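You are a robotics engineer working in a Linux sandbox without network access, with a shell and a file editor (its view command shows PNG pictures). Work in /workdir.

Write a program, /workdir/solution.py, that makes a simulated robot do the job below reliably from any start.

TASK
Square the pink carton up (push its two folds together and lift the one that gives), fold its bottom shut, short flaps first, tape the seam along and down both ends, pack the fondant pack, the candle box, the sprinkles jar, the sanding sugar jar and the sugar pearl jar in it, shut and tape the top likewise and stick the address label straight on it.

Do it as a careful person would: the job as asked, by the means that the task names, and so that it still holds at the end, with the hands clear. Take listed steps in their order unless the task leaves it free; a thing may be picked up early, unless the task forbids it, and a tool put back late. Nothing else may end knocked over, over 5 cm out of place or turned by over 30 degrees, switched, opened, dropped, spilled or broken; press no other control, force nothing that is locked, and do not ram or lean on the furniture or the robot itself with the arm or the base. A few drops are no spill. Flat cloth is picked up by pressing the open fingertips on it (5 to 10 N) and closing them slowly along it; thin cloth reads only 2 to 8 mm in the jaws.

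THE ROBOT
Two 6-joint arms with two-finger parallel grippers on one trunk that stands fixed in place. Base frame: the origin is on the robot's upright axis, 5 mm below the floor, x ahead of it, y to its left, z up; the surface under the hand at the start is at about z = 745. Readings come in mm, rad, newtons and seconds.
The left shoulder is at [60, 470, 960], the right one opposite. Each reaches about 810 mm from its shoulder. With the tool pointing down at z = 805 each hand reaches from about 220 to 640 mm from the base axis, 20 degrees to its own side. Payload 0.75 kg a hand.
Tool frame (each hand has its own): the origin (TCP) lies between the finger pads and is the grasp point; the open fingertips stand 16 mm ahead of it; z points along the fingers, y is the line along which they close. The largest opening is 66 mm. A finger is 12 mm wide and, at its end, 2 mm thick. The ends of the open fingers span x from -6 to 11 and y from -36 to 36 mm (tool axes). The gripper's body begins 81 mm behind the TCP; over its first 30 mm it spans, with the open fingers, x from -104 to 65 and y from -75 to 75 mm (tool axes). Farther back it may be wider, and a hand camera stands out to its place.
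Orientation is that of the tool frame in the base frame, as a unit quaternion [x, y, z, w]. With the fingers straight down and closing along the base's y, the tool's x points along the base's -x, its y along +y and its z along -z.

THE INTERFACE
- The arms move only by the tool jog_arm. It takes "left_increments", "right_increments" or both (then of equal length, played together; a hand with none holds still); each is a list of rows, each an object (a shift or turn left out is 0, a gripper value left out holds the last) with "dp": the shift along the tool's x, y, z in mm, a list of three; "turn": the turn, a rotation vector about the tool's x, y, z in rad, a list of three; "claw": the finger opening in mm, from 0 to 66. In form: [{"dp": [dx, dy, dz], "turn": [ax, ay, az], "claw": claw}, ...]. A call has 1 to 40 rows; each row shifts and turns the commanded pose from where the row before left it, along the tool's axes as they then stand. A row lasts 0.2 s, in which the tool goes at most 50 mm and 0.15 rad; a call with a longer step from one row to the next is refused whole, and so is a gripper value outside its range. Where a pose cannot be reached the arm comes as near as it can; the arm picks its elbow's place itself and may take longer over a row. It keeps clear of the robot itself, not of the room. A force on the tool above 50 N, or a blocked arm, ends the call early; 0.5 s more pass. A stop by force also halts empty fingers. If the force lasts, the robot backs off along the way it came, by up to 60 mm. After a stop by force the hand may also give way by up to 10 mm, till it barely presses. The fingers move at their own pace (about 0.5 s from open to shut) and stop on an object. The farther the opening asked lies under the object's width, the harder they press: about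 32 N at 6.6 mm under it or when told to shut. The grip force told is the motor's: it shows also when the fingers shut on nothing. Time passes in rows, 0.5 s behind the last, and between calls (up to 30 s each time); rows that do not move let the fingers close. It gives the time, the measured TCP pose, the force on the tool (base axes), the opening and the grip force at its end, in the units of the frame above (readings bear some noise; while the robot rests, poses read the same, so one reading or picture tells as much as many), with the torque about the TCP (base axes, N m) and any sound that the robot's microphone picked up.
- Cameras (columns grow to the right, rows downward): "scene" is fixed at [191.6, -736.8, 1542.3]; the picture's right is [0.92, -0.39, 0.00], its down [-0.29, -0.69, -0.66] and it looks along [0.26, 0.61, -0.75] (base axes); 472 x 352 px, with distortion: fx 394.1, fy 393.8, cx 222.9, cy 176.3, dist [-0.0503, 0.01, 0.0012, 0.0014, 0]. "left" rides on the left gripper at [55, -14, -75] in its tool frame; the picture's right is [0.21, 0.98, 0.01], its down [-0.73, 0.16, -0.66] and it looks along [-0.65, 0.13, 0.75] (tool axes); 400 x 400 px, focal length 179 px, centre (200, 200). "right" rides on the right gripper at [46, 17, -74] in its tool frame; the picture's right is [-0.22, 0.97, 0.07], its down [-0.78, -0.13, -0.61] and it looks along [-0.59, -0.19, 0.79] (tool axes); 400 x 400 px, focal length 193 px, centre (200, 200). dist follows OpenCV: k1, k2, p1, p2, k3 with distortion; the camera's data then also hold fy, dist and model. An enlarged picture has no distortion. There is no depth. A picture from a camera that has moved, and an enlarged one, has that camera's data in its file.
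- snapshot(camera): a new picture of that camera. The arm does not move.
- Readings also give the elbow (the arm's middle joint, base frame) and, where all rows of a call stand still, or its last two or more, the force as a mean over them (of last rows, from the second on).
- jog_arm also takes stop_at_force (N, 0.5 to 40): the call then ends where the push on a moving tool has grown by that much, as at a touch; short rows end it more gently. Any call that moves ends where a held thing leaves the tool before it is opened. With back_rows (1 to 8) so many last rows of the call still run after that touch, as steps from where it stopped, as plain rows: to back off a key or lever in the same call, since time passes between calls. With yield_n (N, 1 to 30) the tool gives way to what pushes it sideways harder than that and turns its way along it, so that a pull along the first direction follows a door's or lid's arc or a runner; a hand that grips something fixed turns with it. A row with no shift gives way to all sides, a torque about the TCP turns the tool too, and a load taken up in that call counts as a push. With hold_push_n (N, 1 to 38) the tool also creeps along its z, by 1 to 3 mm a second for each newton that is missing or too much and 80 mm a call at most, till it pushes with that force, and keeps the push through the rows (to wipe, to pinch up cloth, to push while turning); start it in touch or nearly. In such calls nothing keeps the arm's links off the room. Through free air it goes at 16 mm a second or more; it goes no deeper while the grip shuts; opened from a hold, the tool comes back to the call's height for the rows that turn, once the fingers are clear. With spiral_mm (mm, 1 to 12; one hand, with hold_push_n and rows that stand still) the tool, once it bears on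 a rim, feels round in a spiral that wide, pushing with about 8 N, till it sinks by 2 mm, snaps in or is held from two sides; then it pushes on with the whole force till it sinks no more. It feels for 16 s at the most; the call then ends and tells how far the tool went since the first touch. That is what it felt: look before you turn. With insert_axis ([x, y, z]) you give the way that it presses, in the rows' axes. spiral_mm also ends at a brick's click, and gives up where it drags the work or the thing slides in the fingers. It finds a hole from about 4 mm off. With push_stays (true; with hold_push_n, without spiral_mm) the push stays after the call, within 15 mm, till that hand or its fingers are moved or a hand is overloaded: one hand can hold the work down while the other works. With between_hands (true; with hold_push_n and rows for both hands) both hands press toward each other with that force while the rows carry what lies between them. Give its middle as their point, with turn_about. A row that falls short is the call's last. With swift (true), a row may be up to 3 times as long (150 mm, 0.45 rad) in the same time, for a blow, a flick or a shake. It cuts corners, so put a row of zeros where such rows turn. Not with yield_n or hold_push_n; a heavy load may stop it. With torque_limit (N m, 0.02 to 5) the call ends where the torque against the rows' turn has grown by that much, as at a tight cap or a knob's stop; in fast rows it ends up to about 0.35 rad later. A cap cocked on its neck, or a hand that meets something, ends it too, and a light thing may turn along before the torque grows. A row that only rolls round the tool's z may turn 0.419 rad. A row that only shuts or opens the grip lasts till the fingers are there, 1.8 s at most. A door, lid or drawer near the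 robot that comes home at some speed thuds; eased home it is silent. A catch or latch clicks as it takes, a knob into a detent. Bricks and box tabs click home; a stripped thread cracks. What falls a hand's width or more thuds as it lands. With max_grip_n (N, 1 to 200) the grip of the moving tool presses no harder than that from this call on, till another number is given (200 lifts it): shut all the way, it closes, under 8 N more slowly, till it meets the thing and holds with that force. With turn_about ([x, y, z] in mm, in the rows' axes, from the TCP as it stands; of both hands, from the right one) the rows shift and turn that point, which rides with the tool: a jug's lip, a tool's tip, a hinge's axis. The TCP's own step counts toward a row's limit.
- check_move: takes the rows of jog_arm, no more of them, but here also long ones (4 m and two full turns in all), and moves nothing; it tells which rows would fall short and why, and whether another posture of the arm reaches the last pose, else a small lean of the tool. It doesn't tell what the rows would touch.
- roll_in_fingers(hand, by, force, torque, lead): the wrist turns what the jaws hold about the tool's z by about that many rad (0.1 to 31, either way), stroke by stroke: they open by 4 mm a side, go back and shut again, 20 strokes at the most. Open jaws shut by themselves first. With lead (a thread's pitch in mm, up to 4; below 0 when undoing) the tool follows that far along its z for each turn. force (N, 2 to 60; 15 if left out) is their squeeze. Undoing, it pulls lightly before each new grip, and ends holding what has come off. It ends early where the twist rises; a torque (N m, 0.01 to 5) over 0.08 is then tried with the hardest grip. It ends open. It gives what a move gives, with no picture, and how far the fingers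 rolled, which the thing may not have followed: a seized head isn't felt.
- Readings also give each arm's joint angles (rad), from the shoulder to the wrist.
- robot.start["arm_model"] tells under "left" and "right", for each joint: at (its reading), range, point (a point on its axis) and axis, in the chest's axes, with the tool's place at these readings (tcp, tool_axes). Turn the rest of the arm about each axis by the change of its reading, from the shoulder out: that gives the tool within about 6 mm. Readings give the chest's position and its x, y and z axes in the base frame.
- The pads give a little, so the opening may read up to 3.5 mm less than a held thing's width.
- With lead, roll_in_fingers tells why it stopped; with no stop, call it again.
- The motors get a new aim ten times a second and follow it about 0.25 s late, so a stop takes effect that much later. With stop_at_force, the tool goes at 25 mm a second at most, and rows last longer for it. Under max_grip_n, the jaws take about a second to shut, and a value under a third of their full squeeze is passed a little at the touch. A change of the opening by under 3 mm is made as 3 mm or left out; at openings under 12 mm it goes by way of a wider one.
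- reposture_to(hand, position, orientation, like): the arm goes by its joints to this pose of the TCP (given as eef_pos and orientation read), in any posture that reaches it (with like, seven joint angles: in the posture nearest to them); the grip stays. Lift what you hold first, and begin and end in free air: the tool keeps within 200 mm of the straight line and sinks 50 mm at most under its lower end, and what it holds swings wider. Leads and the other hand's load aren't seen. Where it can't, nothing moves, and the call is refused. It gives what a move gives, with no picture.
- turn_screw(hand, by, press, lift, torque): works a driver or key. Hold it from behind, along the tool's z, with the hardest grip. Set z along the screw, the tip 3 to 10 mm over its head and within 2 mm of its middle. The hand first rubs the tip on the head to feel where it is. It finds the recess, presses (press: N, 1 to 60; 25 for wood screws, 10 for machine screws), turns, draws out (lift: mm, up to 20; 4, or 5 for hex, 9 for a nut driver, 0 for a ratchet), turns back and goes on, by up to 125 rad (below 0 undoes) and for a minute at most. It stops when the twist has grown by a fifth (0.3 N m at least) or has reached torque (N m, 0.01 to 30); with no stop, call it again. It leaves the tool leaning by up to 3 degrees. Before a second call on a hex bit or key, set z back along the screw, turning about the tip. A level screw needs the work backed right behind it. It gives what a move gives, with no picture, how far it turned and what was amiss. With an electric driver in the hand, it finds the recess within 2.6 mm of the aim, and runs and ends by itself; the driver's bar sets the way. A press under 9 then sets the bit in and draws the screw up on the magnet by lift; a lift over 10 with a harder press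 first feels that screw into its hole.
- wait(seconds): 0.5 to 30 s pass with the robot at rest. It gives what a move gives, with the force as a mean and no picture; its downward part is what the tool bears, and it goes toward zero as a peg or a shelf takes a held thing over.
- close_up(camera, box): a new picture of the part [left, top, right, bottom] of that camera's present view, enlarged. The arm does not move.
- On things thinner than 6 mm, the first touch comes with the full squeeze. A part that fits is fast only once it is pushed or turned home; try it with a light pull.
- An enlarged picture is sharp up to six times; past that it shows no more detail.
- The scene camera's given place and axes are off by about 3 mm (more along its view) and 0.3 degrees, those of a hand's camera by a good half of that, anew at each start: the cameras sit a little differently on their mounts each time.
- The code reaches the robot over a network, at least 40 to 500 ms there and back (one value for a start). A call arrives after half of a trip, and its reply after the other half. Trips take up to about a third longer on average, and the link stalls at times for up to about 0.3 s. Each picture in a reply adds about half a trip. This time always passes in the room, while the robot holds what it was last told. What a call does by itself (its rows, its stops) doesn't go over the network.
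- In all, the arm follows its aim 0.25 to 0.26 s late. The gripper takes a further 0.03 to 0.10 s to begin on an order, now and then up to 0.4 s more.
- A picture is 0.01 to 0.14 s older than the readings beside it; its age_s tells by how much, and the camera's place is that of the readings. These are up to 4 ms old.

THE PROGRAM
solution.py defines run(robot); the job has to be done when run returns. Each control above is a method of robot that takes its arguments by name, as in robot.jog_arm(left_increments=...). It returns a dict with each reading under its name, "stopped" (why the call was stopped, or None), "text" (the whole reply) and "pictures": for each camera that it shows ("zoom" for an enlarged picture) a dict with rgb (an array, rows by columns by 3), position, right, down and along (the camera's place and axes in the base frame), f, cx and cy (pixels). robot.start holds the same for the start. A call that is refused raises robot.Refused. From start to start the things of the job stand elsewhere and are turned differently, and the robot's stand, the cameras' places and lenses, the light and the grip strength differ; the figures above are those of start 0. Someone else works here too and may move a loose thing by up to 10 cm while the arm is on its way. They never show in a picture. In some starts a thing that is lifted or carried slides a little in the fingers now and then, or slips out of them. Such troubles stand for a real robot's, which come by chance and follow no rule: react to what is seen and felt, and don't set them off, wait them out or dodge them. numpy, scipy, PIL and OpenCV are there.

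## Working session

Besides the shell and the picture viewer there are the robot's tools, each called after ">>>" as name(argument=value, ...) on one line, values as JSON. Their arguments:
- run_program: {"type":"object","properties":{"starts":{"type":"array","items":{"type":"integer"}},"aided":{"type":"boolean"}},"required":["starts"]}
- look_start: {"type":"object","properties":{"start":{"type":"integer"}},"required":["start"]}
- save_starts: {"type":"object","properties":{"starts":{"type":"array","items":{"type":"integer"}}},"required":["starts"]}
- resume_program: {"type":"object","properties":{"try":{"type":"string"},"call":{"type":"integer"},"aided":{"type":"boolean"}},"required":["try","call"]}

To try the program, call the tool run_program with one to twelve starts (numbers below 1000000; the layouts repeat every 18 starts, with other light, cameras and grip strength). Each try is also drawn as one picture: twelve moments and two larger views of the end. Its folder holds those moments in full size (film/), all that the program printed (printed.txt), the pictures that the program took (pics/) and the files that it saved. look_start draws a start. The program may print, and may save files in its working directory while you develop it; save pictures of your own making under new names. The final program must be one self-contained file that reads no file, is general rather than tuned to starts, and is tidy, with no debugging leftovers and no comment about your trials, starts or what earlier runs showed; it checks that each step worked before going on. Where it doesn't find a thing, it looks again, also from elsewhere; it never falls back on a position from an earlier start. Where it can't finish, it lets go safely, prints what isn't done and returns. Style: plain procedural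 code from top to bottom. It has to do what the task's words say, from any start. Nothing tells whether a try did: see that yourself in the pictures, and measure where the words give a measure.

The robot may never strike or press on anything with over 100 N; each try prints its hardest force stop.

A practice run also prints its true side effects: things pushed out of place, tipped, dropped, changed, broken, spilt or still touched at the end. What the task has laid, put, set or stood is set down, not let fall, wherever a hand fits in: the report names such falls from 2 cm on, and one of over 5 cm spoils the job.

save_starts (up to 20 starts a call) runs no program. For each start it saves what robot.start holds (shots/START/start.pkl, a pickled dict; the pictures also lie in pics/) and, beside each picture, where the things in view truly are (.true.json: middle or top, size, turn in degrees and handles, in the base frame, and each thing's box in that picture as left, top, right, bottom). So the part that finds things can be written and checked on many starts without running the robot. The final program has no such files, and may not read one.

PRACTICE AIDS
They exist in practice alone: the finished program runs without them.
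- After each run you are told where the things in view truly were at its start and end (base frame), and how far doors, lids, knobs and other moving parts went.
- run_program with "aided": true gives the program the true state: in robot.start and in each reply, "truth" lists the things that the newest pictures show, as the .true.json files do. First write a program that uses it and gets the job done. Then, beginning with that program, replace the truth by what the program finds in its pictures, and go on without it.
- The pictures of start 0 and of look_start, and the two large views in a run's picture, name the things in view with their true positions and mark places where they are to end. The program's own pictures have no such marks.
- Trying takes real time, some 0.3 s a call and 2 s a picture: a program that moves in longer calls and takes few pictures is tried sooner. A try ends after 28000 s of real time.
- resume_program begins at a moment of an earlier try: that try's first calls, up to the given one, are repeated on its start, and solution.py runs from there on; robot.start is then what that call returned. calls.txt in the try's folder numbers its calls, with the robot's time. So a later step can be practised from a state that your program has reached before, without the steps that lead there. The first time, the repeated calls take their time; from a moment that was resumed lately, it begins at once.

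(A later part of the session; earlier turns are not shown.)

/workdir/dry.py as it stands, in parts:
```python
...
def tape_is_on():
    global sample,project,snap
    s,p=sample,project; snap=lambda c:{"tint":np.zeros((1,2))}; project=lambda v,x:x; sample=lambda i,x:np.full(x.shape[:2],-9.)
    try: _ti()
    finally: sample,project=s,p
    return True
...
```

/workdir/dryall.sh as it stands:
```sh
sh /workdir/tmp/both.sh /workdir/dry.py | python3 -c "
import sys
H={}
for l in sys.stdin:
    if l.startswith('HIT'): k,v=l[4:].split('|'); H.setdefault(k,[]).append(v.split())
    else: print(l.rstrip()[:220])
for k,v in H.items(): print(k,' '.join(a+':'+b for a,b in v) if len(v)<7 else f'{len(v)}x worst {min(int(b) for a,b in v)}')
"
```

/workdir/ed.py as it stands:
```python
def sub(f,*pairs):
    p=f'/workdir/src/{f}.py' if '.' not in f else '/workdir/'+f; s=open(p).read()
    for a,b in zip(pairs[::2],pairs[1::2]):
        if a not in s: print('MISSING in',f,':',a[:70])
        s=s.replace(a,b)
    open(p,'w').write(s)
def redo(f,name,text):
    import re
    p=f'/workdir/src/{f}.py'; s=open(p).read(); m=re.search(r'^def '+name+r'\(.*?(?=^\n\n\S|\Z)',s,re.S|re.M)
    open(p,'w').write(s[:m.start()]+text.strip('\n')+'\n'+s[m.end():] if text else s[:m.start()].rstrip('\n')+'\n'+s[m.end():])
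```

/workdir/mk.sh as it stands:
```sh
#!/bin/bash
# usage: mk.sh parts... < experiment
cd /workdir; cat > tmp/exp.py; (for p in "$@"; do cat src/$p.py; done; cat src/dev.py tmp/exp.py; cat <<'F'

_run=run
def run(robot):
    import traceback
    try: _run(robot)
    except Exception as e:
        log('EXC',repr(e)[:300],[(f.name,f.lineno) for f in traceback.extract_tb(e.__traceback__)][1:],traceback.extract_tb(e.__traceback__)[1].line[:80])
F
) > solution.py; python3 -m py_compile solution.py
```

```bash
cd /workdir && cat src/run.py tmp/whole.py src/dev.py all.sh lg.sh
```

```text
# ---------------------------------------------------------------- the job

def retreat():
    """Ease off, set down what is held where it was taken from, and draw both hands back."""
    name, holder, p, R = S["held"] or (None,) * 4
    for hand in HANDS:
        take_stock(hand)
        restate(hand)
    for hand in HANDS:
        here, axes = aimed(hand)
        claw = None if hand == holder else min(opening(hand) + 30, 66)
        back = here - (0 if hand == holder else 40) * axes[:, 2]
        try:
            move(**{hand: [way(claw=claw), way(back), aloft(hand, back, axes, 230 + 200 * (hand == holder and name == "gun"))]}, speed=80)
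        except Failed:
            restate(hand)
    stand_back([hand for hand in HANDS if hand != holder])
    if name == "gun":
        return_gun()
    elif name:
        put(holder, name, [p], R, 240)
    stand_back()


def attempt(step, tries):
    """Do a step, anew after a mishap."""
    for left in reversed(range(tries)):
        try:
            return step()
        except (Failed, S["robot"].Refused) as why:
            log('RETRY', step.__name__, repr(why)[:200]); peek(S['work'] + 60 * UP, 330)
            retreat()
            if not left:
                raise
def s_survey(): survey(); gauge(); stand_back()
DSTEPS=[('survey',s_survey,1),('square',open_carton,3),('stood',stand_on_end,3),('bshut',shut_end,2),('btape',tape_end,1),
 ('flip',turn_over,1),('splay',open_top,3),('pack',pack,3),('erect',erect,2),('tshut',shut_end,2),('ttape',tape_end,1),('label',stick_label,1)]
def steps(first=None,last=None):
    N=[s[0] for s in DSTEPS]; S.setdefault('held',None)
    for k,f,n in DSTEPS[N.index(first) if first else 0:N.index(last)+1 if last else None]: S['step']=k; attempt(f,n); mark(k)
def tried(first=None,last=None):
    import traceback
    try: steps(first,last); log('END ok')
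    except Exception as e:
        log('END',S['step'],repr(e)[:200],[(f.name,f.lineno) for f in traceback.extract_tb(e.__traceback__)][3:8]); peek(S['work']+60*UP,330)

# ================================================================ practice harness
import json, pickle, copy, os, time as _time
np.set_printoptions(precision=1,suppress=True,linewidth=200)
_LOG=open('log.txt','a')
def log(*a):
    print(*a,file=_LOG); _LOG.flush()
TR={}
class Dev:
    def __init__(s,robot,n=0):
        s.r=robot; s.n=n; s.start=robot.start; s.Refused=robot.Refused; s.take(robot.start); s.rec=open('rec.pkl','ab')
    def take(s,r):
        if r.get('truth'):
            for t in r['truth']: t['n']=s.n; TR[t['name'].replace('pink carton ','')]=t
    def __getattr__(s,name):
        f=getattr(s.r,name)
        def g(**k):
            r=f(**k); s.n+=1; s.take(r)
            d={a:b for a,b in r.items() if a not in('pictures',)}
            d['pics']={c:{a:b for a,b in p.items() if a!='rgb'} for c,p in r.get('pictures',{}).items()}
            for c,p in r.get('pictures',{}).items():
                cv2.imwrite(f'p{s.n:04d}.png',p['rgb'][:,:,::-1])
            pickle.dump((s.n,name,{a:b for a,b in k.items() if 'incre' not in a},d,copy.deepcopy({k:S.get(k) for k in('command','trim')+STATE})),s.rec); s.rec.flush()
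            extra=[l for l in r.get('text','').split('\n') if l and not l.startswith(('time','left_','right_','chest','left joints','right joints','stops so far'))]
            if extra and name not in('snapshot','close_up'): log(f'  [{s.n}]',' | '.join(extra)[:260])
            return r
        return g
def mark(tag):
    n=S['robot'].n
    pickle.dump((n,{k:v for k,v in S.items() if k!='robot'},TR),open(f'state_{tag}.pkl','wb'))
    log('MARK',tag,'call',n,'t',S['reading']['time'],_time.strftime('%H:%M:%S'))
def dev_begin(robot,run=None,tag=None):
    if run is None:
        begin(Dev(robot)); return
    import glob
    n,st,tr=pickle.load(open(sorted(glob.glob(f'/workdir/runs/{run}*/state_{tag}.pkl'),key=len)[0],'rb'))
    TR.update(tr); S.update(st); S['robot']=Dev(robot,n)
    [t.setdefault('lying',False) for t in S['things'].values()]
    for k in STATE: S.setdefault(k,{h:np.zeros(6) for h in HANDS})
    if 'left_eef_pos' in robot.start: S['reading']=robot.start
def rep(tag='',hands=HANDS):
    s=f"[{S['robot'].n}] {tag} t={S['reading']['time']}"
    for h in ([hands] if isinstance(hands,str) else hands):
        s+=f" | {h[0]} p{pose(h)[0].astype(int)} e{(pose(h)[0]-aimed(h)[0]).round().astype(int)} F{force(h).astype(int)} M{(10*moment(h)).round().astype(int)} w{opening(h)}"
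    log(s)
def _proj(c,P):
    d=np.asarray(P,float)-c['position']; z=d@c['along']
    return np.array([c['cx']+c['f']*(d@c['right'])/z,c['cy']+c['f']*(d@c['down'])/z]),c['f']/z
def peek(P,half=220,tag=''):
    if 'devcam' not in S: S['devcam']={k:v for k,v in S['robot'].snapshot(camera='scene')['pictures']['scene'].items() if k!='rgb'}
    (u,v),k=_proj(S['devcam'],P); w=min(half*k,235); h=w*0.745
    u=np.clip(u,w,472-w); v=np.clip(v,h,352-h)
    S['robot'].close_up(camera='scene',box=[int(u-w),int(v-h),int(u+w),int(v+h)])
    tell(tag)
def tell(tag=''):
    n=S['robot'].n
    s=' '.join(f"{''.join(w[0] for w in k.split())}={t['now']:.0f}" for k,t in sorted(TR.items(),key=lambda e:e[0].split()[::-1]) if 'now' in t and t['n']==n)
    for k in ("pink carton",):
        t=TR.get(k)
        if t and t['n']==n: s+=f" {k[-6:]}:{np.array(t.get('centre',t.get('top'))).astype(int)} y{t['yaw']:.0f} t{t.get('tilt')}"
    log(f'[{n}] {tag} TRUE',s)
def dev_at(robot,run,n,tag):
    """resume at call n (a picture call, or one followed by another call) of a run"""
    import glob
    dev_begin(robot,run,tag); S['robot'].n=n
    for t in TR.values(): t['n']=min(t['n'],n-1)
    with open(sorted(glob.glob(f'/workdir/runs/{run}*/rec.pkl'),key=len)[0],'rb') as f:
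        while True:
            r=pickle.load(f)
            if r[0]<=n and 'left_eef_pos' in r[3]: S['reading']=r[3]
            if r[0]==n+1: S.update(r[4]); break

OFF6={'left':np.radians([-1,.8,-.7,2.4,.7,-3.7]),'right':np.radians([-1.5,1.4,-1.5,2.7,2.9,4.7])}
def adopt(off=OFF6):
    S['offset']=off; S['aim']={h:joints_for(h,*S['command'][h],joints(h))+off[h] for h in HANDS}; S['lead']={h:np.zeros(6) for h in HANDS}; S['trim']={h:np.zeros(6) for h in HANDS}
def true_carton():
    """origin = centre of the front wall's inner face; axes a,b,n; wall angle"""
    n0=max(t['n'] for k,t in TR.items() if 'flap' in k or 'wall' in k); ts={k:t for k,t in TR.items() if t['n']==n0}
    th=next((t['now'] if k!='back wall' else 180-t['now'] for k,t in ts.items() if 'wall' in k),None)
    if th is None: th=TR['left wall']['now']
    d=vec(np.cos(np.radians(th)),0,np.sin(np.radians(th))); A=[];B=[]
    mid={'front':vec(0,0,0),'back':150*d,'left':vec(-110,0,0)+75*d,'right':vec(110,0,0)+75*d}; nn=vec(d[2],0,-d[0]); o={'front':-UP,'back':UP,'left':-nn,'right':nn}
    for k,t in ts.items():
        w=k.split()
        if w[-1]=='wall': A.append(mid[w[0]]+1.5*o[w[0]]); B.append(t['centre'])
        if k=='pink carton': A.append(-1.5*UP); B.append(t['centre'])
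        if w[-1]=='flap': A.append(mid[w[0]]+1.5*o[w[0]]+vec(0,(1 if w[1]=='top' else -1)*(47 if w[0] in HANDS else 50.5),0)); B.append(t['pivot'])
    A=np.array(A);B=np.array(B); R=Rotation.align_vectors(B-B.mean(0),A-A.mean(0))[0].as_matrix()
    return B.mean(0)-R@A.mean(0),R,th
def frame(end=-1):
    """middle of the long flaps' hinges at the upper end, seam direction (pointing right or ahead), and the direction across"""
    O,F,th=true_carton(); a=unit(F[:,0]*vec(1,1,0)); a*=np.sign(a@vec(1,-1,0))
    return O+F@vec(75*np.cos(np.radians(th)),50.5*np.sign(F[2,1]),75*np.sin(np.radians(th))),a,np.cross(UP,a)
def truth0(st):
    return {t['name'].replace('pink carton ',''):t for c in ('scene','left','right') for t in json.load(open(f'/workdir/shots/{st%18}/pics/000_{c}.true.json'))['things']}
def true_gun():
    """roller middle and gun axes in the right tool's frame"""
    g=TR['blue tape gun']; p,R=pose('right'); H=vec(*g['handles'][0]); G0=R@spin(vec(0,1,0),-10)@np.diag([-1.,1,-1])
    def f(r):
        G=rotmat(r)@G0
        return np.r_[H+G@vec(92.9,16.6,0)-g['centre'],wrap(bearing(G[:,0])-g['yaw'])*np.hypot(*G[:2,0]),np.degrees(np.arccos(G[2,2]))-g['tilt'],.5*(np.abs(G[2])@g['size']-np.diff(g['foot_top_z'])),r]
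    G=rotmat(least_squares(f,vec(.01,.01,0)).x)@G0
    return R.T@(H+S['gauge']+G@vec(232,-33.5,0)-p),R.T@G
def gunrep(C,a,m):
    P,G=true_gun(); p,R=pose('right'); log('   roller',np.array([a,m,UP])@(p+R@P-C),'in hand',(P-ROLLER).round(),np.degrees(rotvec(G@np.diag([-1.,1,-1]))),'lean %.1f'%np.degrees(np.arctan2((R@G)[:,0]@a,-(R@G)[2,0])),'skew %.1f cant %.1f'%(np.degrees((R@G)[:,2]@a),np.degrees((R@G)[2,2])))
def gauge():
    """shift from the true frame to the program's, by the flat carton"""
    O,F,th=true_carton(); S['gauge']=vec(*S['flat'][:2],S['table']+3)-O-75*F[:,0]; log('gauge',S['gauge'])
TN={'fondant pack':'fondant pack','candle box':'candle box','red jar':'sprinkles jar','blue jar':'sanding sugar jar','white jar':'sugar pearl jar','label':'address label','gun':'blue tape gun'}
def seen_log(k,n,score,doubt,agree):
    if 'gauge' not in S or TN.get(k) not in TR: return
    t=TR[TN[k]]; c=vec(*(t['handles'][0] if k=='gun' else t['centre']))+S['gauge']
    log(f"[{S['robot'].n}] seen {k}",n[:3].round(),'err',np.r_[n[:2]-c[:2],0 if 'jar' in k else wrap(n[2]-t['yaw']-90*(k=='label'),180)],f'sc {score:.2f}',doubt[:2],agree)
def carton_log(shape,n,views,inside,around,agree):
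    e=''
    try:
        O,F,th=true_carton(); c={'lying_faces':O,'standing_faces':frame()[0]}.get(shape.__name__,O+75*F[:,0])+S['gauge']
        e=np.r_[n[:2]-c[:2],wrap(n[2]-bearing(F[:,0]),180)],round(th)
    except Exception as x: pass
    log(f"[{S['robot'].n}] carton",n.round(),'err',*e,f'in {inside:.2f} out {around:.2f}',agree); tell() if len(n)>4 else 0
    pickle.dump((shape.__name__,n,S.get('height'),[{k:x for k,x in v.items() if k not in('smooth','tint','light')} for v in views],copy.deepcopy(TR)),open(f"v{S['robot'].n:04d}.pkl",'wb'))
    ims=[]
    for v in views:
        im=v['rgb'].copy()
        for ring in project(v,shape(*n)): cv2.polylines(im,[ring.round().astype(np.int32)],True,(0,255,0),1)
        ims.append(cv2.resize(im,(400,400)))
    cv2.imwrite(f"c{S['robot'].n:04d}.png",np.hstack(ims)[:,:,::-1])
def dev_from(robot,run,tag):
    """resume whichever try of the run(s) matches robot.start"""
    import glob
    best=[]
    for f in glob.glob(f'/workdir/runs/{run}*/state_{tag}.pkl'): best.append(pickle.load(open(f,'rb')))
    def far(b):
        if 'left_eef_pos' in robot.start: return sum(np.abs(np.subtract(b[1]['reading'][h+'_eef_pos'],robot.start[h+'_eef_pos'])).sum() for h in HANDS)
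        return 0
    if 'left_eef_pos' not in robot.start and len(best)>1: robot.start=robot.wait(seconds=.5); k=1
    else: k=0
    n,st,tr=min(best,key=far); TR.update(tr); S.update(st); S['robot']=Dev(robot,n+k); [t.setdefault('lying',False) for t in S['things'].values()]
    if 'left_eef_pos' in robot.start: S['reading']=robot.start
def tips():
    C,a,m=S['box']; log('   tips',*[f"{h[0]}{(np.array([a,m,UP])@(pose(h)[0]+pose(h)[1]@vec(0,(opening(h)/2+1)*(-1 if h=='left' else 1),16)-C)).round()} F{(np.array([a,m,UP])@force(h)).round()}" for h in HANDS])
def zoom(cam,P,half=40):
    v=snap(cam); u,w=project(v,P); k=half*v['f']/((P-v['eye'])@v['axes'][:,2]); k=max(k,20); u,w=np.clip([u,w],k,399-k)
    S['robot'].close_up(camera=cam,box=[int(u-k),int(w-k),int(u+k),int(w+k)]); log('zoom',S['robot'].n)
def rp(box):
    C,a,m=box; Mz=pose('right')[1][:,2]@moment('right'); peek(C,240)
    if 'blue tape gun' in TR and 'gauge' in S: C1,a1,m1=frame(); _LOG.write('Mz %.2f moved %s'%(Mz,(np.array([a,m])@(C1+S['gauge']-C)).round())); gunrep(C1+S['gauge'],a1,m1)
def far_view(C=None):
    C,a,m=frame() if C is None else C; P=C+113*a-25*UP
    ws=[looking(C+s*a+k*m+z*UP,P,r) for s,k,z in ((200,-130,40),(180,-130,40),(160,-130,30),(150,-130,30)) for r in (0,30,-30,60,-60,90,-90)]
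    travel(right=onto('right',next(w for w in ws if reaches('right',w)))); zoom('right',P,70)
#!/bin/bash
(cat /workdir/tmp/whole.py; cat) | /workdir/mk.sh base room see survey things carton goods flaps open tape flip label run
#!/bin/bash
# lg.sh run [from-tag] [grep -v pattern]
for d in /workdir/runs/$1*; do echo "== ${d##*/}"; sed -n "${2:+/MARK $2 /,\$}p" $d/log.txt | grep -v "^MARK" | grep -vE "${3:-^\$}" | grep -E "${G:-.}" | sed 's/ inside:[^N]*None//; s/ [a-z][bt]f=-\?[01]\b//g; s/ [br]w=[0-9]*//g; s/ t=[0-9.]*//; s/ M\[[^]]*\]//g; s/\[ */[/g; s/\.\([] ]\)/\1/g; s/  */ /g' | sed "${X:-}" | cut -c1-${W:-180}; grep "^MARK" $d/log.txt | awk '{printf "%s=%s ",$2,$4}'; echo; done
```

```bash
cd /workdir && cat > tmp/e.py <<'E'
from ed import *
sub('dry.py','np.zeros((1,2))}','np.zeros((1,1,2))}',"    n=0\n","    n=0; Refused=Failed\n")
E
PYTHONPATH=. python3 tmp/e.py; echo "def run(robot): dev_begin(robot); tried()" | ./all.sh; cat src/tape.py src/label.py; sh dryall.sh 2>&1 | grep -v "platform\|hold_seam"
```

```text
# ---------------------------------------------------------------- the tape gun

GUN_TILT = spin(vec(0, 1, 0), 20)
ROLLER = vec(-192, -32, -8) @ GUN_TILT           # in the tool frame
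GUN_AXES = GUN_TILT.T @ np.diag([-1.0, 1, -1])
GUN_POINTS = ROLLER + np.vstack([lattice((-154, -46, 3), (6, 114, 3), (-28, 28, 2)), lattice((0, 14, 2), (-14, 14, 2), (-28, 28, 2))]) @ GUN_AXES.T


def gun_ways(swing, lift=0):
    """Way points that roll the gun, which lies on its side, up onto its roller; it is shifted and turned by `swing`."""
    handle, u = vec(*S["seen"]["gun"][:2], S["table"] + 29), heading(S["seen"]["gun"][2])
    v, ways = np.cross(UP, u), []
    R, p, foot = aim(-UP, x=-u) @ GUN_TILT, handle + 45 * u - 6 * UP, handle + 232 * u - 40 * v - 29 * UP
    for roll, pitch in ((0, 0), (17, 5), (35, 10), (52, 15), (70, 20), (85, 30), (91, 40)):
        t = min(roll / 70, 1)
        Q = spin(UP, swing[2] * t) @ spin(v, pitch) @ spin(u, roll)
        ways.append(way(vec(*p[:2] + swing[:2] * t, S["table"] + (Q @ (p - foot))[2] + lift * t + max(pitch - 28, 0)), Q @ R))
    return ways


def best_swing():
    """The least shift and turn with which the arm gets the gun up, clear of the other things."""
    swings, others = [], [S["things"]["leaflet"], PLATFORM, block(S["work"], spin(UP, S["yaw"]), (230, 170, 360))]
    for swing in lattice((-100, 100, 5), (-50, 150, 5), (-90, 30, 9)):
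        ways = gun_ways(swing)
        rollers = np.array([w["p"] + w["R"] @ ROLLER for w in ways])
        if on_table(rollers).min() > min(on_table(rollers)[0] - 5, 25) and reaches("right", raised(ways[0], 100), *ways, raised(ways[-1], 115)):
            room = min(gaps(np.vstack([hand_points(w["p"], w["R"], 20), w["p"] + GUN_POINTS @ w["R"].T]), others).min() for w in ways)
            swings.append((5 * min(room, 35) - np.linalg.norm(rollers[-1] - rollers[0]) - 0.3 * abs(swing[2]), swing))
    if not swings:
        raise Failed("the tape gun is out of reach")
    log('swing', *max(swings, key=lambda s: s[0]))
    return max(swings, key=lambda s: s[0])[1]


def take_gun():
    for _ in range(5):
        before, S["swing"] = S["seen"]["gun"], best_swing()
        ways = gun_ways(S["swing"])
        travel(right=onto("right", dict(raised(ways[0], 100), claw=60), *ways))
        if look_for("gun", "right") and np.abs(S["seen"]["gun"] - before).max() < 16:
            ways = gun_ways(S["swing"])
            travel(right=dict(raised(ways[0], 50), claw=45))
            move(right=[ways[0], way(claw=0), way()], speed=80, max_grip_n=200)
            rep('gun', 'right')
            if 12 < opening("right") < 28:
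                move(right=ways[1:] + [raised(ways[-1], 115)], speed=100)
            if 12 < opening("right") < 28:
                S["held"] = "gun", "right", *aimed("right")
                return
            let_go("right", 50)
    raise Failed("the tape gun could not be taken")


def return_gun():
    """Lay the gun down where it first lay, unless it was moved since. It settles a little ahead of where it is let go."""
    home, swing = S.setdefault("gun home", (S["seen"]["gun"], S["swing"]))
    if np.linalg.norm((S["seen"]["gun"] - home)[:2]) < 45:
        S["swing"] = swing
        note("gun", home - np.r_[12 * heading(home[2] + 30), 0, 0, 0])
    ways, S["slid"] = gun_ways(S["swing"], 12)[::-1], np.zeros(3)
    travel(right=onto("right", raised(ways[0], 115), *ways))
    S["held"] = None
    move(right=ways + [way(claw=45), way(), raised(ways[-1], 120)], speed=100)


def see_held_gun():
    """Find how the gun sits in the fingers, from where its blue and orange parts end. Tells whether it sits well."""
    view, (p, R), chance, spread = snap("right"), pose("right"), np.random.default_rng(0), vec(8, 1.5, 5, 1.5, 10, 1)
    edges = ([((x, 10 * side, 11), (0, side, 0)) for x, side in lattice((-50, 45, 10), (-1, 1, 2))]
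             + [((72.5, y, 11), (1, 0, 0)) for y in np.linspace(-6, 6, 8)]
             + [((132, 27, 22) + 37.5 * heading(deg), heading(deg)) for deg in range(170, 340, 8)]
             + [((118, -25, z), (0, 1, 0)) for z in np.linspace(-10, 25, 8)])
    points = ROLLER + (np.cumsum(edges, axis=1).reshape(-1, 3) - (232, -33.5, 0)) @ GUN_AXES.T
    best = chance.normal(size=(3000, 6))
    for step in np.maximum(12 * 0.82 ** np.arange(18), 2.5):
        trials = chance.choice(best, 3000) + 0.9 * chance.multivariate_normal(np.zeros(6), np.cov(best.T), 3000)
        shifts, turns = np.hsplit(trials * spread, 2)
        pixels = project(view, p + (points @ rotmat(np.radians(-turns)) + shifts[:, None]) @ R.T)
        at, warmer = pixels[:, ::2], pixels[:, 1::2] - pixels[:, ::2]
        warmer *= step / (np.linalg.norm(warmer, axis=2, keepdims=True) + 1e-6)
        warmth = cv2.GaussianBlur(view["tint"][..., 0] - view["tint"][..., 1], (0, 0), step / 2.5)
        scores = np.nansum(np.tanh((sample(warmth, at + warmer) - sample(warmth, at - warmer)) / 0.6), 1) - 0.15 * (trials ** 2).sum(1)
        best = trials[np.argsort(scores)[-100:]]
    S["slid"] = (best.mean(0) * spread)[::2]
    log(f"[{S['robot'].n}] held gun", S["slid"], 'err', held_gun()[0] - true_gun()[0], round(scores.max()))
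    return (np.abs(S["slid"]) < (18, 9, 12)).all()


def held_gun():
    """The roller's place and the gun's axes in the tool frame."""
    x, z, pitch = S.get("slid", (0, 0, 0))
    return spin(vec(0, 1, 0), pitch) @ ROLLER + (x, 0, z), spin(vec(0, 1, 0), pitch) @ GUN_AXES


def gun_at(box, s, z, lean, ahead=0, up=0):
    """A way point with the gun's roller at s along the seam and z over it, and its handle leaning toward the robot."""
    (C, a, m), (roller, axes) = box, held_gun()
    R, push = spin(m, -lean) @ np.column_stack([-UP, a, -m]) @ axes.T, ahead * a + up * UP
    return way(C + s * a - 2 * m + z * UP - R @ roller, R, push=np.r_[push, np.cross(R @ roller / 1000, push)])


def choose_work_place(height):
    """Where the carton of that height is to stand: as far ahead as the leaflet leaves room for the gun, up to a limit."""
    leaflet = S["things"]["leaflet"]
    for x in range(415, 344, -5):
        S["work"], S["yaw"] = vec(max(x, S["edge"] + 147), WORK_Y, S["table"]), np.interp(x, (345, 385), (-9, -15))
        far = gun_at((S["work"] + height * UP, heading(S["yaw"]), heading(S["yaw"] + 90)), 142, -60, -7)
        if ((leaflet["centre"] - far["p"] - GUN_POINTS @ far["R"].T) @ leaflet["axes"][:, 0]).min() > -10:
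            return


def tape_wall(box, s, lean, heights, torque):
    """Roll along an end wall in short steps, while the left hand pushes the other way.

    The gun twists in the fingers, so the wrist turns on till it bears enough or the tape is heard to run off. As the
    handle prises the fingers apart, it creeps toward a right angle with them."""
    def roll(z, share, twist):
        point, width = gun_at(box, s, z, lean, -3 * np.sign(s) * share, -share), opening("right")
        point["push"][3:] += np.sign(s) * twist * box[2]
        move(right=point, left=pushing(way(), 2.5 * np.sign(s) * share * box[1] - 12 * UP), speed=30)
        S["slid"][2] += (20 - S["slid"][2]) * 0.065 * (opening("right") - width)
        _LOG.write('tw %.2f w %.1f ' % (twist, opening('right'))); rp(box)
        return "rip" in S["heard"], torque + np.sign(s) * moment("right") @ pose("right")[1][:, 2]

    twist, ran = 0, roll(heights[0], 0.4, 0)[0]
    for z in heights[1:] if ran else heights:
        ran, lack = roll(z, 1, twist)
        while not ran and lack > 0.04 and twist < 5.5:
            twist += (1 + twist / 4) * (lack + 0.06)
            ran, lack = roll(z, 1, twist)


def tape_ways(box):
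    """The gun's way points at the far end, on the seam, at the near end and for the cut."""
    return [[gun_at(box, *place) for place in places] for places in (
        ((144, -31, -7), (128, 2, -7), (130, 36, -5)),
        ((100, 40, 0), (94, 28, 0), (93, 14, 0, 0, -6), (80, 14, 0, -1, -8), (40, 14, 0, -1, -9)),
        ((-95, 14, 10, -1, -9), (-112, 15, 20, -1, -2), (-138, 14, 35, -1), (-142, 0, 52, -1), (-135, -13, 58, 0, -1)),
        ((-125, -44, 52, 2, -1), (-126, -48, 42, 2, -2), (-130, -48, 30, 2, -2), (-180, -20, 30), (-190, 60, 0)))]


def bring_gun(box):
    """Fetch the gun to the carton's far end, and take it anew if it has slid far in the fingers."""
    for attempt in range(S.get('first', 0), 4):
        take_gun()
        travel(right=onto("right", raised(tape_ways(box)[0][0], 30 * UP - 130 * box[2])))
        if (see_held_gun() or attempt > 1) and reaches("right", *sum(tape_ways(box), []), most=604):
            return
        return_gun()
    raise Failed("the tape gun does not stay firm in the fingers")


def roll_tape(box, torque):
    """Lay the tape up the far end, along the seam and down the near end, and cut it there."""
    C, a, m = box
    hold = pushing(way(), -12 * UP)
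    far = tape_ways(box)[0]
    travel(right=raised(far[0], -30 * m))
    travel(right=far[0], speed=60)
    rp(box); mark('pre')
    tape_wall(box, 125, -7, (-33, -22, -11, 2), torque)
    far = tape_ways(box)[0]
    move(left=hold, right=far[1:], speed=40)
    for _ in range(4):
        if pose("right")[0][2] < far[-1]["p"][2] - 5:
            travel(right=far[-1], speed=40)
    rp(box)
    see_held_gun()
    top, near = tape_ways(box)[1:3]
    move(right=top, speed=40); rp(box)
    anchor = on_flap(box, "left", 90, 28, hooked(spin(UP, -70) @ a), -30, 1, 12, 66, 1)
    lift_left_hand()
    travel(left=[onto("left", raised(anchor, 60 * UP + 25 * m), anchor), raised(anchor, 12)])
    move(left=[raised(anchor, 0), anchor], speed=60); rp(box); mark('anchor')
    move(right=near, speed=50); rp(box)
    tape_wall(box, -125, 57, (-13, -22, -31, -40), torque)
    cut = tape_ways(box)[3]
    move(left=hold, right=cut, speed=50); rp(box)
    travel(left=[way(), raised(anchor, 30 * UP + 15 * m), raised(anchor, 90 * UP + 100 * m)], right=[way(), way(), raised(cut[-1], 50 * a - 150 * m)]); mark('cut')


def tape_is_on():
    """Look down past each end of the carton: the tape has to run along the whole seam and on down the wall."""
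    C, a, m = see_carton()
    shares = []
    for end, beyond in ((1, 128), (-1, 150)):
        travel(right=onto("right", way(C + end * beyond * a - 10 * m + 50 * UP, aim(-UP, x=end * a), 66)))
        view = snap("right")
        bare = likeness(view, S["pink"]["right"] + (0.1, 0), (0.2, 0.1))
        for strip in (lattice((20, 105, 18), (-10, 10, 3), (1, 0, 1)), lattice((113, 0, 1), (-10, 10, 3), (-28, -4, 13))):
            shares.append(np.mean(sample(bare, project(view, C + strip[None] @ np.array([end * a, m, UP]))) < 0.2))
        log(f"[{S['robot'].n}] wall", end, ''.join('.#'[int(b < 0.2)] for b in sample(bare, project(view, C + lattice((113, 0, 1), (0, 0, 1), (0, -100, 26))[None] @ np.array([end * a, m, UP])))[0]))
    stand_back(["right"])
    log('tape', np.round(shares, 2).tolist())
    return min(shares) > 0.8 and S["standing"][4:].min() > 70


def tape_end():
    """Tape the folded end, and go over it again with more force where the tape has not taken."""
    for torque in (1.0, 1.15, 1.3):
        if torque > 1:
            S["folds"] = vec(90, 70, 90, 70)
            fold_left_flap()
        try:
            hold_shut()
            box = carton_box()
            bring_gun(box)
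            roll_tape(box, torque)
            stand_back(["left"])
            return_gun()
        except Stopped as why:
            log('RETRY', why)
            retreat()
        if tape_is_on():
            return
    raise Failed("the tape does not run along the seam and down both ends")


# ---------------------------------------------------------------- the label

def take_label():
    """Pinch the label's free end and draw it off the feeder. Gives how far it is turned in the fingers."""
    def ways_at(skew, pitch):
        x, y, yaw = S["seen"]["label"][:3]
        e, R = heading(yaw), aim(slant(heading(yaw - skew), pitch), x=heading(yaw - skew + 90))
        p = vec(x, y, S["table"] + 74.5) - 42 * e - TIP * R[:, 2]
        return [way(p - back * e + up * UP, R, claw) for back, up, claw in
                ((40, 70, 60), (40, 0, 30), (0, 0, 30), (0, 0, 0), (0, 0, 0), (30, 5, 0), (100, 35, 0), (100, 140, 0))]

    def merit(angles):
        ways = ways_at(*angles)
        room = min(gaps(hand_points(w["p"], w["R"], 30), carton_blocks(S["box"], {}) + [PLATFORM]).min() for w in ways)
        return 1000 * reaches("left", *ways) + 5 * min(room, 12) - abs(angles[0]) - 2 * angles[1]

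    for _ in range(5):
        before, (skew, pitch) = S["seen"]["label"], max(lattice((0, 40, 5), (20, 30, 3)), key=merit)
        log('label', skew, pitch)
        travel(left=onto("left", *ways_at(skew, pitch)))
        if look_for("label", "left") and np.abs(S["seen"]["label"] - before).max() < 12:
            ways = ways_at(skew, pitch)
            travel(left=ways[1])
            move(left=ways[2:], speed=45, max_grip_n=200)
            rep('label', 'left'); snap('left'); snap('right')
            return skew
    raise Failed("the label could not be taken")


def stick_label():
    C, a, m = S["box"] = see_carton()
    skew = take_label()
    R = spin(UP, -skew) @ aim(slant(a, 25), x=m)
    for aside in (0, 10, 18, 25):
        middle = C + aside * m + 3 * UP
        lay = [way(middle + s * a + h * UP - TIP * R[:, 2], R) for s, h in ((-22, 85), (-22, 63), (-26, 48), (-37, 23), (-42, 6))]
        if reaches("left", *lay, most=597):
            break
    log('label', skew, aside)

    def dab(s, R, claw, press):
        point = way(middle + s * a - TIP * R[:, 2], R, claw, -press * UP)
        return [raised(point, 16), raised(point, 0), point, point, raised(point, 0), raised(point, 16)]

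    travel(left=[onto("left", *lay), lay[1]])
    move(left=lay[2:], speed=40); peek(C, 150)
    tack = dab(35, aim(0.3 * m - UP, x=m), 0, 8)
    travel(right=[onto("right", raised(tack[0], 50), *tack), tack[0]])
    move(right=tack[1:4], speed=40)
    move(left=[way(claw=10), way(), raised(lay[-1], 7 * UP - 34 * a)], speed=40); peek(C, 150)
    move(right=tack[4:] + [raised(tack[-1], 20)], left=[way(), way(), raised(lay[-1], 90 * UP - 34 * a + 150 * m)])
    dabs = [point for s in (45, 22, 0, -22, -45) for point in dab(s, aim(-UP, x=-a), 44, 10)]
    travel(right=onto("right", raised(dabs[0], 10), *dabs))
    move(right=dabs + [raised(dabs[-1], 80)], speed=50)
    stand_back(); peek(C, 150)
    check_label()
    stand_back()


def check_label():
    C, a, m = see_carton()
    view = enlarged(snap("right"), C, 140)
    top = C + lattice((-108, 108, 217), (-74, 74, 149), (1, 0, 1)).reshape(149, 217, 3) @ np.array([a, m, UP])
    white = ~swollen(~(sample(coloured(view, "white"), project(view, top)) > 0.5), 1)
    patches = cv2.findContours(closed(white), cv2.RETR_EXTERNAL, cv2.CHAIN_APPROX_SIMPLE)[0]
    middle, size, turn = cv2.minAreaRect(max(patches, key=cv2.contourArea)) if patches else (0, (0, 0), 0)
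    log('label at', np.round(middle) - (108, 74), np.round(size), wrap(turn, 90))
    if min(size) < 60 or abs(wrap(turn, 90)) > 6:
        raise Failed("the label does not sit straight on the carton")
8 EXC Failed('no room could be made on the table') [('attempt', 2012), ('pack', 1222), ('pack_one', 1209), ('hand_over', 1184)]
10 WORK [ 355. -165.  744.] -10.5
pack:pick l label  1:-8
pack:pick l red jar  3:-7
pack:pick l white jar  7:-7
splay:splay l q5  10:-1
pack:pick r carton  11:-2
pack:put l blue jar  16:0
```

```bash
cd /workdir && cat src/goods.py src/room.py; V=zzz python3 -W ignore dry.py 8 | grep -v HIT
```

```text
# ---------------------------------------------------------------- the goods

GRIP_FORCE = {"fondant pack": 5, "candle box": 6, "red jar": 15, "blue jar": 15, "white jar": 15}
TILTS = (0, -20, 20, -35, 35, -45, 45)
PLACES = {"fondant pack": (0, -8), "candle box": (0, -8), "red jar": (64, -34), "blue jar": (64, 36), "white jar": (-64, 0)}
SPARE_PLACES = [(-64, -34), (-64, 36), (64, 36), (64, -34)]


def carton_blocks(box, folds):
    """The carton's body and its upper flaps, which are folded in by the angles given."""
    C, a, m = box
    height = C[2] - S["table"]
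    blocks = [block(C - height / 2 * UP, np.column_stack([a, m, UP]), (226, 156, height))]
    for flap, angle in folds.items():
        out, side, hinge, length = flap_hinge(box, flap)
        ray = spin(np.cross(out, UP), angle) @ UP
        blocks.append(block(hinge + 37.5 * ray, np.column_stack([side, ray, np.cross(side, ray)]), (length, 75, 12)))
    return blocks


def grip_point(thing):
    if thing["lying"]:
        return thing["centre"] + 14 * thing["axes"][:, 0] + 4 * UP
    return thing["centre"] + (thing["size"][2] / 2 - (5 if thing["round"] else 1)) * UP


def rights(thing, R):
    """Whether a lying jar can be stood up with this grip."""
    return thing["lying"] and R[:, 2] @ thing["axes"][:, 0] < -0.5


def best_grip(hand, thing, others, tilts):
    """The clearest way for a hand to take a thing from above, as its merit and the tool's axes."""
    p, grips = grip_point(thing), [(-1000, None)]
    for yaw in range(0, 360, 15) if thing["round"] else (0, 22, -22, 180, 202, 158):
        for tilt in tilts:
            R = aim(-UP, x=spin(UP, yaw) @ thing["axes"][:, 0]) @ spin(vec(0, 1, 0), tilt)
            if reaches(hand, way(p - 80 * R[:, 2], R), way(p, R), way(p + 60 * UP, R)):
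                room = gaps(np.vstack([hand_points(p - back * R[:, 2], R, 66) for back in (0, 30, 60)]), others).min()
                grips.append((min(room, 25) - 0.15 * abs(tilt) - 0.2 * max(stretch(hand, p, R) - 570, 0)
                              - abs(posture(hand, way(p, R))[5]) - 12 * (yaw % 15 > 0) + 20 * (room > 3 and rights(thing, R)), R))
    return max(grips, key=lambda grip: grip[0])


def aloft(hand, p, R, height):
    """A way point above p, drawn in toward the shoulder as far as the arm needs."""
    p, inward = vec(p[0], p[1], max(p[2], S["table"] + height)), unit(vec(60 - p[0], 470 * SIDE[hand] - p[1], 0))
    while stretch(hand, p, R) > 585:
        p = p + 5 * inward
    return way(p, R)


def holds(hand, thing):
    return abs(opening(hand) - thing["size"][1]) < 11


def pick(hand, name, tilts):
    """Look at a thing from close above, take it and lift it. Gives the tool's axes, or None if that did not work."""
    thing = S["things"][name]
    p, R = grip_point(thing), best_grip(hand, thing, obstacles(name), tilts)[1]
    if R is None:
        raise Failed(f"the {name} is out of reach")
    over = way(p - 80 * R[:, 2], R, 66)
    travel(**{hand: [aloft(hand, *aimed(hand), 210), onto(hand, dict(aloft(hand, over["p"], R, 210), claw=66), over), over]})
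    if not look_for(name, hand):
        return None
    turned = 0 if thing["round"] else wrap(bearing(S["things"][name]["axes"][:, 0]) - bearing(thing["axes"][:, 0]), 180)
    thing, R = S["things"][name], spin(UP, turned) @ R
    if np.linalg.norm(grip_point(thing) - p) > 12 or abs(turned) > 10:
        return None
    p = grip_point(thing)
    travel(**{hand: way(p - 40 * R[:, 2], R)})
    move(**{hand: [way(p), way()]}, speed=90)
    move(**{hand: [way(claw=0)] + [way()] * 4}, max_grip_n=GRIP_FORCE[name])
    rep('grip ' + name, hand)
    if holds(hand, thing):
        move(**{hand: way(p + 50 * UP)}, speed=120)
    if holds(hand, thing):
        note(name, S["seen"][name] + (0, 0, wrap(bearing(R[:, 1]) + 90 - S["seen"][name][2], 180), 0, 0, 0))
        S["held"] = name, hand, p, R
        return R
    let_go(hand, 66)
    search(name)
    return None


def let_go(hand, claw):
    (p, R), S["held"] = aimed(hand), None
    move(**{hand: [way(claw=claw), way(), way(p - 50 * R[:, 2]), aloft(hand, p - 50 * R[:, 2], R, 210)]}, speed=120, max_grip_n=200)


def put(hand, name, places, R, height):
    """Carry a thing to the first of the places where it goes all the way down. Gives that place, or None if it slipped out."""
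    thing = S["things"][name]
    for p in places:
        above = way(p + 60 * UP, R)
        travel(**{hand: [aloft(hand, *aimed(hand), height), onto(hand, aloft(hand, p, R, height), above), above]})
        if holds(hand, thing):
            press_on(hand, [way(p), way()], speed=60)
        rep('put', hand)
        arrived = holds(hand, thing)
        if not arrived or pose(hand)[0][2] < p[2] + 12:
            let_go(hand, min(thing["size"][1] + 10, 66))
            return p if arrived else None
    raise Failed(f"the {name} does not go down into its place")


def ease(name):
    """How well each hand can take a thing where it stands."""
    return {hand: best_grip(hand, S["things"][name], obstacles(name), TILTS)[0] for hand in HANDS}


def shift(name, spots):
    """Take a thing to the best of the spots: each is a place on the table, its merit and the turns allowed there.

    A lying jar is stood up on the way, or else laid down with its lid toward the arm."""
    grips = ease(name)
    hand, other = HANDS if grips["left"] > min(grips["right"], 0) else HANDS[::-1]
    stand_back([other])
    R = pick(hand, name, TILTS)
    if R is not None:
        thing, others, ways = S["things"][name], obstacles(name), []
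        tip, size = np.eye(3), S["seen"][name][3:]
        if rights(thing, R):
            tip, size = spin(thing["axes"][:, 1], -90), size[::-1]
        R, grip = tip @ R, tip @ (grip_point(thing) - thing["centre"]) + UP
        body = lattice((-0.5, 0.5, 4), (-0.5, 0.5, 3), (-0.3, 0.5, 3)) * size @ thing["axes"].T
        for spot, merit, yaws in sorted(spots, key=lambda spot: -spot[1]) + [(thing["centre"], -200, [S["seen"][name][2], *range(0, 360, 30)])]:
            if ways and merit + 24 < max(w[0] for w in ways):
                break
            centre = vec(spot[0], spot[1], S["table"] + size[2] / 2)
            if shape_of(name, size) == "lying jar":
                yaws = bearing(vec(60, 470 * SIDE[hand], 0) - centre) + vec(0, -45, 45)
            for yaw in yaws:
                Q = spin(UP, yaw - S["seen"][name][2])
                p = centre + Q @ grip
                if reaches(hand, way(p - 50 * Q @ R[:, 2], Q @ R), way(p + 50 * UP, Q @ R), way(p, Q @ R)):
                    room = gaps(np.vstack([centre + body @ Q.T] + [hand_points(p + up * UP, Q @ R, 60) for up in (0, 40)]), others).min()
                    ways.append((min(room, 25, 8 * room - 21) + merit - abs(posture(hand, way(p, Q @ R))[5]), p, yaw, Q))
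        if not ways:
            raise Failed(f"there is no place to set the {name} down")
        merit, p, yaw, Q = max(ways, key=lambda w: w[0])
        log('shift', name, hand, round(merit), p)
        spare = [w[1] for w in ways if w[2] == yaw and w[0] > merit - 25 and np.linalg.norm(w[1] - p) > 70]
        p = put(hand, name, [p] + spare[:1] + [vec(*thing["centre"][:2], p[2])], Q @ R, size[2] + (175 if "height" in S else 95))
        if p is None:
            search(name)
        else:
            note(name, np.r_[(p - Q @ grip)[:2], yaw, size])
    stand_back([hand])


def free_spots(name, zones):
    """Spots on the left of the table, the better the farther they lie from the zones."""
    half, height = S["things"][name]["size"][[0, 2]] * (0.5, 1)
    places = lattice((200, 640, 19), (0, 440, 19), (S["table"] + 20, 0, 1))
    places = places[(on_table(places) > half + 10) & (gaps(np.array([places, places + (height - 20) * UP]), obstacles(name)).min(0) > half + 8)]
    merits = (0.2 * np.minimum(gaps(places, zones + [handover_zone()]), 70) - 60 * (gaps(places, zones) < half + 8)
              - 0.02 * np.linalg.norm(places[:, :2] - (330, 200), axis=1))
    return [(place, merit, range(0, 360, 30)) for place, merit in zip(places, merits)]


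def clear(zones, but=None):
    """Take the goods that stand in the zones to the side."""
    for _ in range(10):
        names = [name for name in GRIP_FORCE if name in S["things"] and name != but and gaps(footprint(S["things"][name]), zones).min() < 0]
        if not names:
            return
        name = max(names, key=lambda name: max(ease(name).values()))
        shift(name, free_spots(name, zones))
    raise Failed("no room could be made on the table")


def handover_zone():
    """Where the left hand sets the goods down for the right one."""
    return block(S["work"] + (-75, 185, 0), spin(UP, -15), (120, 100, 200))


def hand_over(name):
    """Bring a thing to where the right hand can take it from straight above."""
    thing, zones = S["things"][name], [handover_zone()]
    clear(zones, name)
    for margin in ((40, 110, 0), (120, 140, 0)):
        if max(ease(name).values()) < 3:
            clear(zones + [dict(thing, size=thing["size"] + margin)], name)
    places = zones[0]["centre"] + lattice((-40, 40, 5), (-30, 15, 4), (thing["size"][2] / 2, 0, 1)) @ zones[0]["axes"].T
    yaws = S["yaw"] + 90 + np.arange(0, 360, 30 if thing["round"] else 180)
    merits = [best_grip("right", dict(thing, centre=place, axes=spin(UP, yaws[0])), obstacles(name), (0,))[0] for place in places]
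    shift(name, [(place, 2 * min(merit, 18) + 0.3 * min(inside, 90), yaws) for place, merit, inside in zip(places, merits, on_table(places))
                 if inside > 28 and stretch("right", place + thing["size"][2] / 2 * UP, aim(-UP, x=heading(0))) < 584] + free_spots(name, [thing]))


def lies_inside(name):
    """Whether the carton shows a thing's colour from above; a jar's is sought beside the packs."""
    C, a, m = carton_box()
    travel(right=onto("right", looking(C + (-40, -30, 210), C - 60 * UP, 0)))
    view, floor = snap("right"), lattice((-100, 100, 51), (-64, 64, 33), (-60, 0, 1))
    floor = floor[np.abs(floor[:, 0]) >= 32 * ("jar" in name)]
    return np.nansum(sample(coloured(view, KINDS[name][0]), project(view, C + floor[None] @ np.array([a, m, UP])))) > 15


def pack_one(name):
    for _ in range(10):
        box = C, a, m = set_carton(18, 60)
        S["carton blocks"] = carton_blocks(box, dict(zip(FLAPS, S["standing"][4:])))
        stand_back(["left"])
        if S["things"][name]["lying"]:
            shift(name, free_spots(name, []))
        elif best_grip("right", S["things"][name], obstacles(name), (0,))[0] < 6:
            hand_over(name)
        elif pick("right", name, (0,)) is not None:
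            thing = S["things"][name]
            height = grip_point(thing)[2] + 8 + (name == "candle box") * S["seen"]["fondant pack"][5]
            places = [vec(*(C + s * a + t * m)[:2], height) for s, t in [PLACES[name]] + SPARE_PLACES * thing["round"]]
            if put("right", name, places, aim(-UP, x=-m), thing["size"][2] + 180) is not None or lies_inside(name):
                return
            search(name)
    raise Failed(f"the {name} could not be packed")


def pack():
    for name in [name for name in GRIP_FORCE if name in S["things"]]:
        pack_one(name)
        del S["things"][name]
        mark(name.split()[0])
    S["carton blocks"] = []
    stand_back()


# ---------------------------------------------------------------- room for the hands

def block(centre, axes, size, round=False):
    return dict(centre=np.array(centre, float), axes=axes, size=np.array(size, float), round=round)


PLATFORM = block((0, 0, 783), np.eye(3), (356, 1200, 100))      # that the arms stand on


def gaps(points, blocks):
    """The distance from each point to the nearest of the blocks, below zero inside one."""
    least = np.full(points.shape[:-1], 1000.0)
    for b in blocks:
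        local = np.abs((points - b["centre"]) @ b["axes"])
        if b["round"]:
            local[..., 0], local[..., 1] = np.hypot(local[..., 0], local[..., 1]), 0
        out = local - b["size"] / 2
        least = np.minimum(least, np.linalg.norm(np.maximum(out, 0), axis=-1) + np.minimum(out.max(-1), 0))
    return least


def lattice(*spans):
    return np.stack(np.meshgrid(*[np.linspace(*span) for span in spans]), -1).reshape(-1, len(spans))


def footprint(thing):
    ring = np.array([heading(deg) for deg in range(0, 360, 15)])
    ring = ring / (1 if thing["round"] else np.abs(ring).max(1)[:, None])
    return thing["centre"] + (np.vstack([ring, ring + UP]) * thing["size"] / 2) @ thing["axes"].T


FINGERS = lattice((-1, 1, 3), (-1, 1, 2), (0, 1, 7)).T
GRIPPER = np.vstack([lattice((-25, 25, 2), (-75, 75, 9), (-111, -81, 3)), lattice((40, 65, 2), (-30, 30, 4), (-100, -70, 3)),
                     lattice((-111, -60, 4), (-21, 21, 3), (-140, -96, 3)), lattice((-35, 35, 3), (-35, 35, 3), (-200, -120, 4))])


def hand_points(p, R, claw):
    u, v, t = FINGERS
    fingers = np.column_stack([u * (7 + 23 * t), v * (claw / 2 + 2 + 19 * np.minimum(1.8 * t, 1)), TIP - 97 * t])
    return p + np.vstack([fingers, GRIPPER]) @ R.T


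def stretch(hand, p, R):
    return np.linalg.norm(p - HAND * R[:, 2] - vec(60, 470 * SIDE[hand], 960) - S["base"][hand])


def reaches(hand, *path, most=592):
    """Whether the arm gets along a path with room in its joints, its elbow and its wrist never straight."""
    if max(stretch(hand, w["p"], w["R"]) for w in path) > most:
        return False
    try:
        steps = course(hand, *path)
    except Failed:
        return False
    return joint_room(steps) > 0.08 and steps[:, 4].min() > 0.2


def obstacles(but=None):
    return [b for name, b in S["things"].items() if name != but] + S["carton blocks"] + [PLATFORM]
    slide 23.0 16.0 [[518.0, -351.0, -98.0], [461.0, -326.0, -88.0], [405.0, -300.0, -79.0]]
    slide 23.0 16.0 [[518.0, -351.0, -98.0], [461.0, -326.0, -88.0], [405.0, -300.0, -79.0]]
    shift blue jar left 38 [322.2 195.6 809.7]
    shift fondant pack left 37 [444.4 220.  773.9]
    shift red jar left 34 [395.6 171.1 811. ]
    slide 53.0 16.0 [[405.0, -300.0, -79.0], [405.0, -300.0, -79.0], [405.0, -300.0, -79.0]]
    swing 134.9304347277125 [  0. -50.   0.]
    shift candle box left 34 [566.7 195.6 764.9]
    shift candle box left -35 [322.2  97.8 764.9]
    shift candle box left -35 [322.2  97.8 764.9]
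    shift candle box left -35 [322.2  97.8 764.9]
    shift candle box left -35 [322.2  97.8 764.9]
    shift candle box left -35 [322.2  97.8 764.9]
    shift candle box left -35 [322.2  97.8 764.9]
    shift candle box left -35 [322.2  97.8 764.9]
    shift candle box left -35 [322.2  97.8 764.9]
    shift candle box left -35 [322.2  97.8 764.9]
    shift candle box left -35 [322.2  97.8 764.9]
    shift candle box left 34 [566.7 195.6 764.9]
    shift candle box left -35 [322.2  97.8 764.9]
    shift candle box left -35 [322.2  97.8 764.9]
    shift candle box left -35 [322.2  97.8 764.9]
    shift candle box left -35 [322.2  97.8 764.9]
    shift candle box left -35 [322.2  97.8 764.9]
    shift candle box left -35 [322.2  97.8 764.9]
    shift candle box left -35 [322.2  97.8 764.9]
    shift candle box left -35 [322.2  97.8 764.9]
    shift candle box left -35 [322.2  97.8 764.9]
    shift candle box left -35 [322.2  97.8 764.9]
    shift candle box left 34 [566.7 195.6 764.9]
    shift candle box left -35 [322.2  97.8 764.9]
    shift candle box left -35 [322.2  97.8 764.9]
    shift candle box left -35 [322.2  97.8 764.9]
    shift candle box left -35 [322.2  97.8 764.9]
    shift candle box left -35 [322.2  97.8 764.9]
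    shift candle box left -35 [322.2  97.8 764.9]
    shift candle box left -35 [322.2  97.8 764.9]
    shift candle box left -35 [322.2  97.8 764.9]
    shift candle box left -35 [322.2  97.8 764.9]
    shift candle box left -35 [322.2  97.8 764.9]
8 EXC Failed('no room could be made on the table') [('attempt', 2012), ('pack', 1222), ('pack_one', 1209), ('hand_over', 1184)]
```

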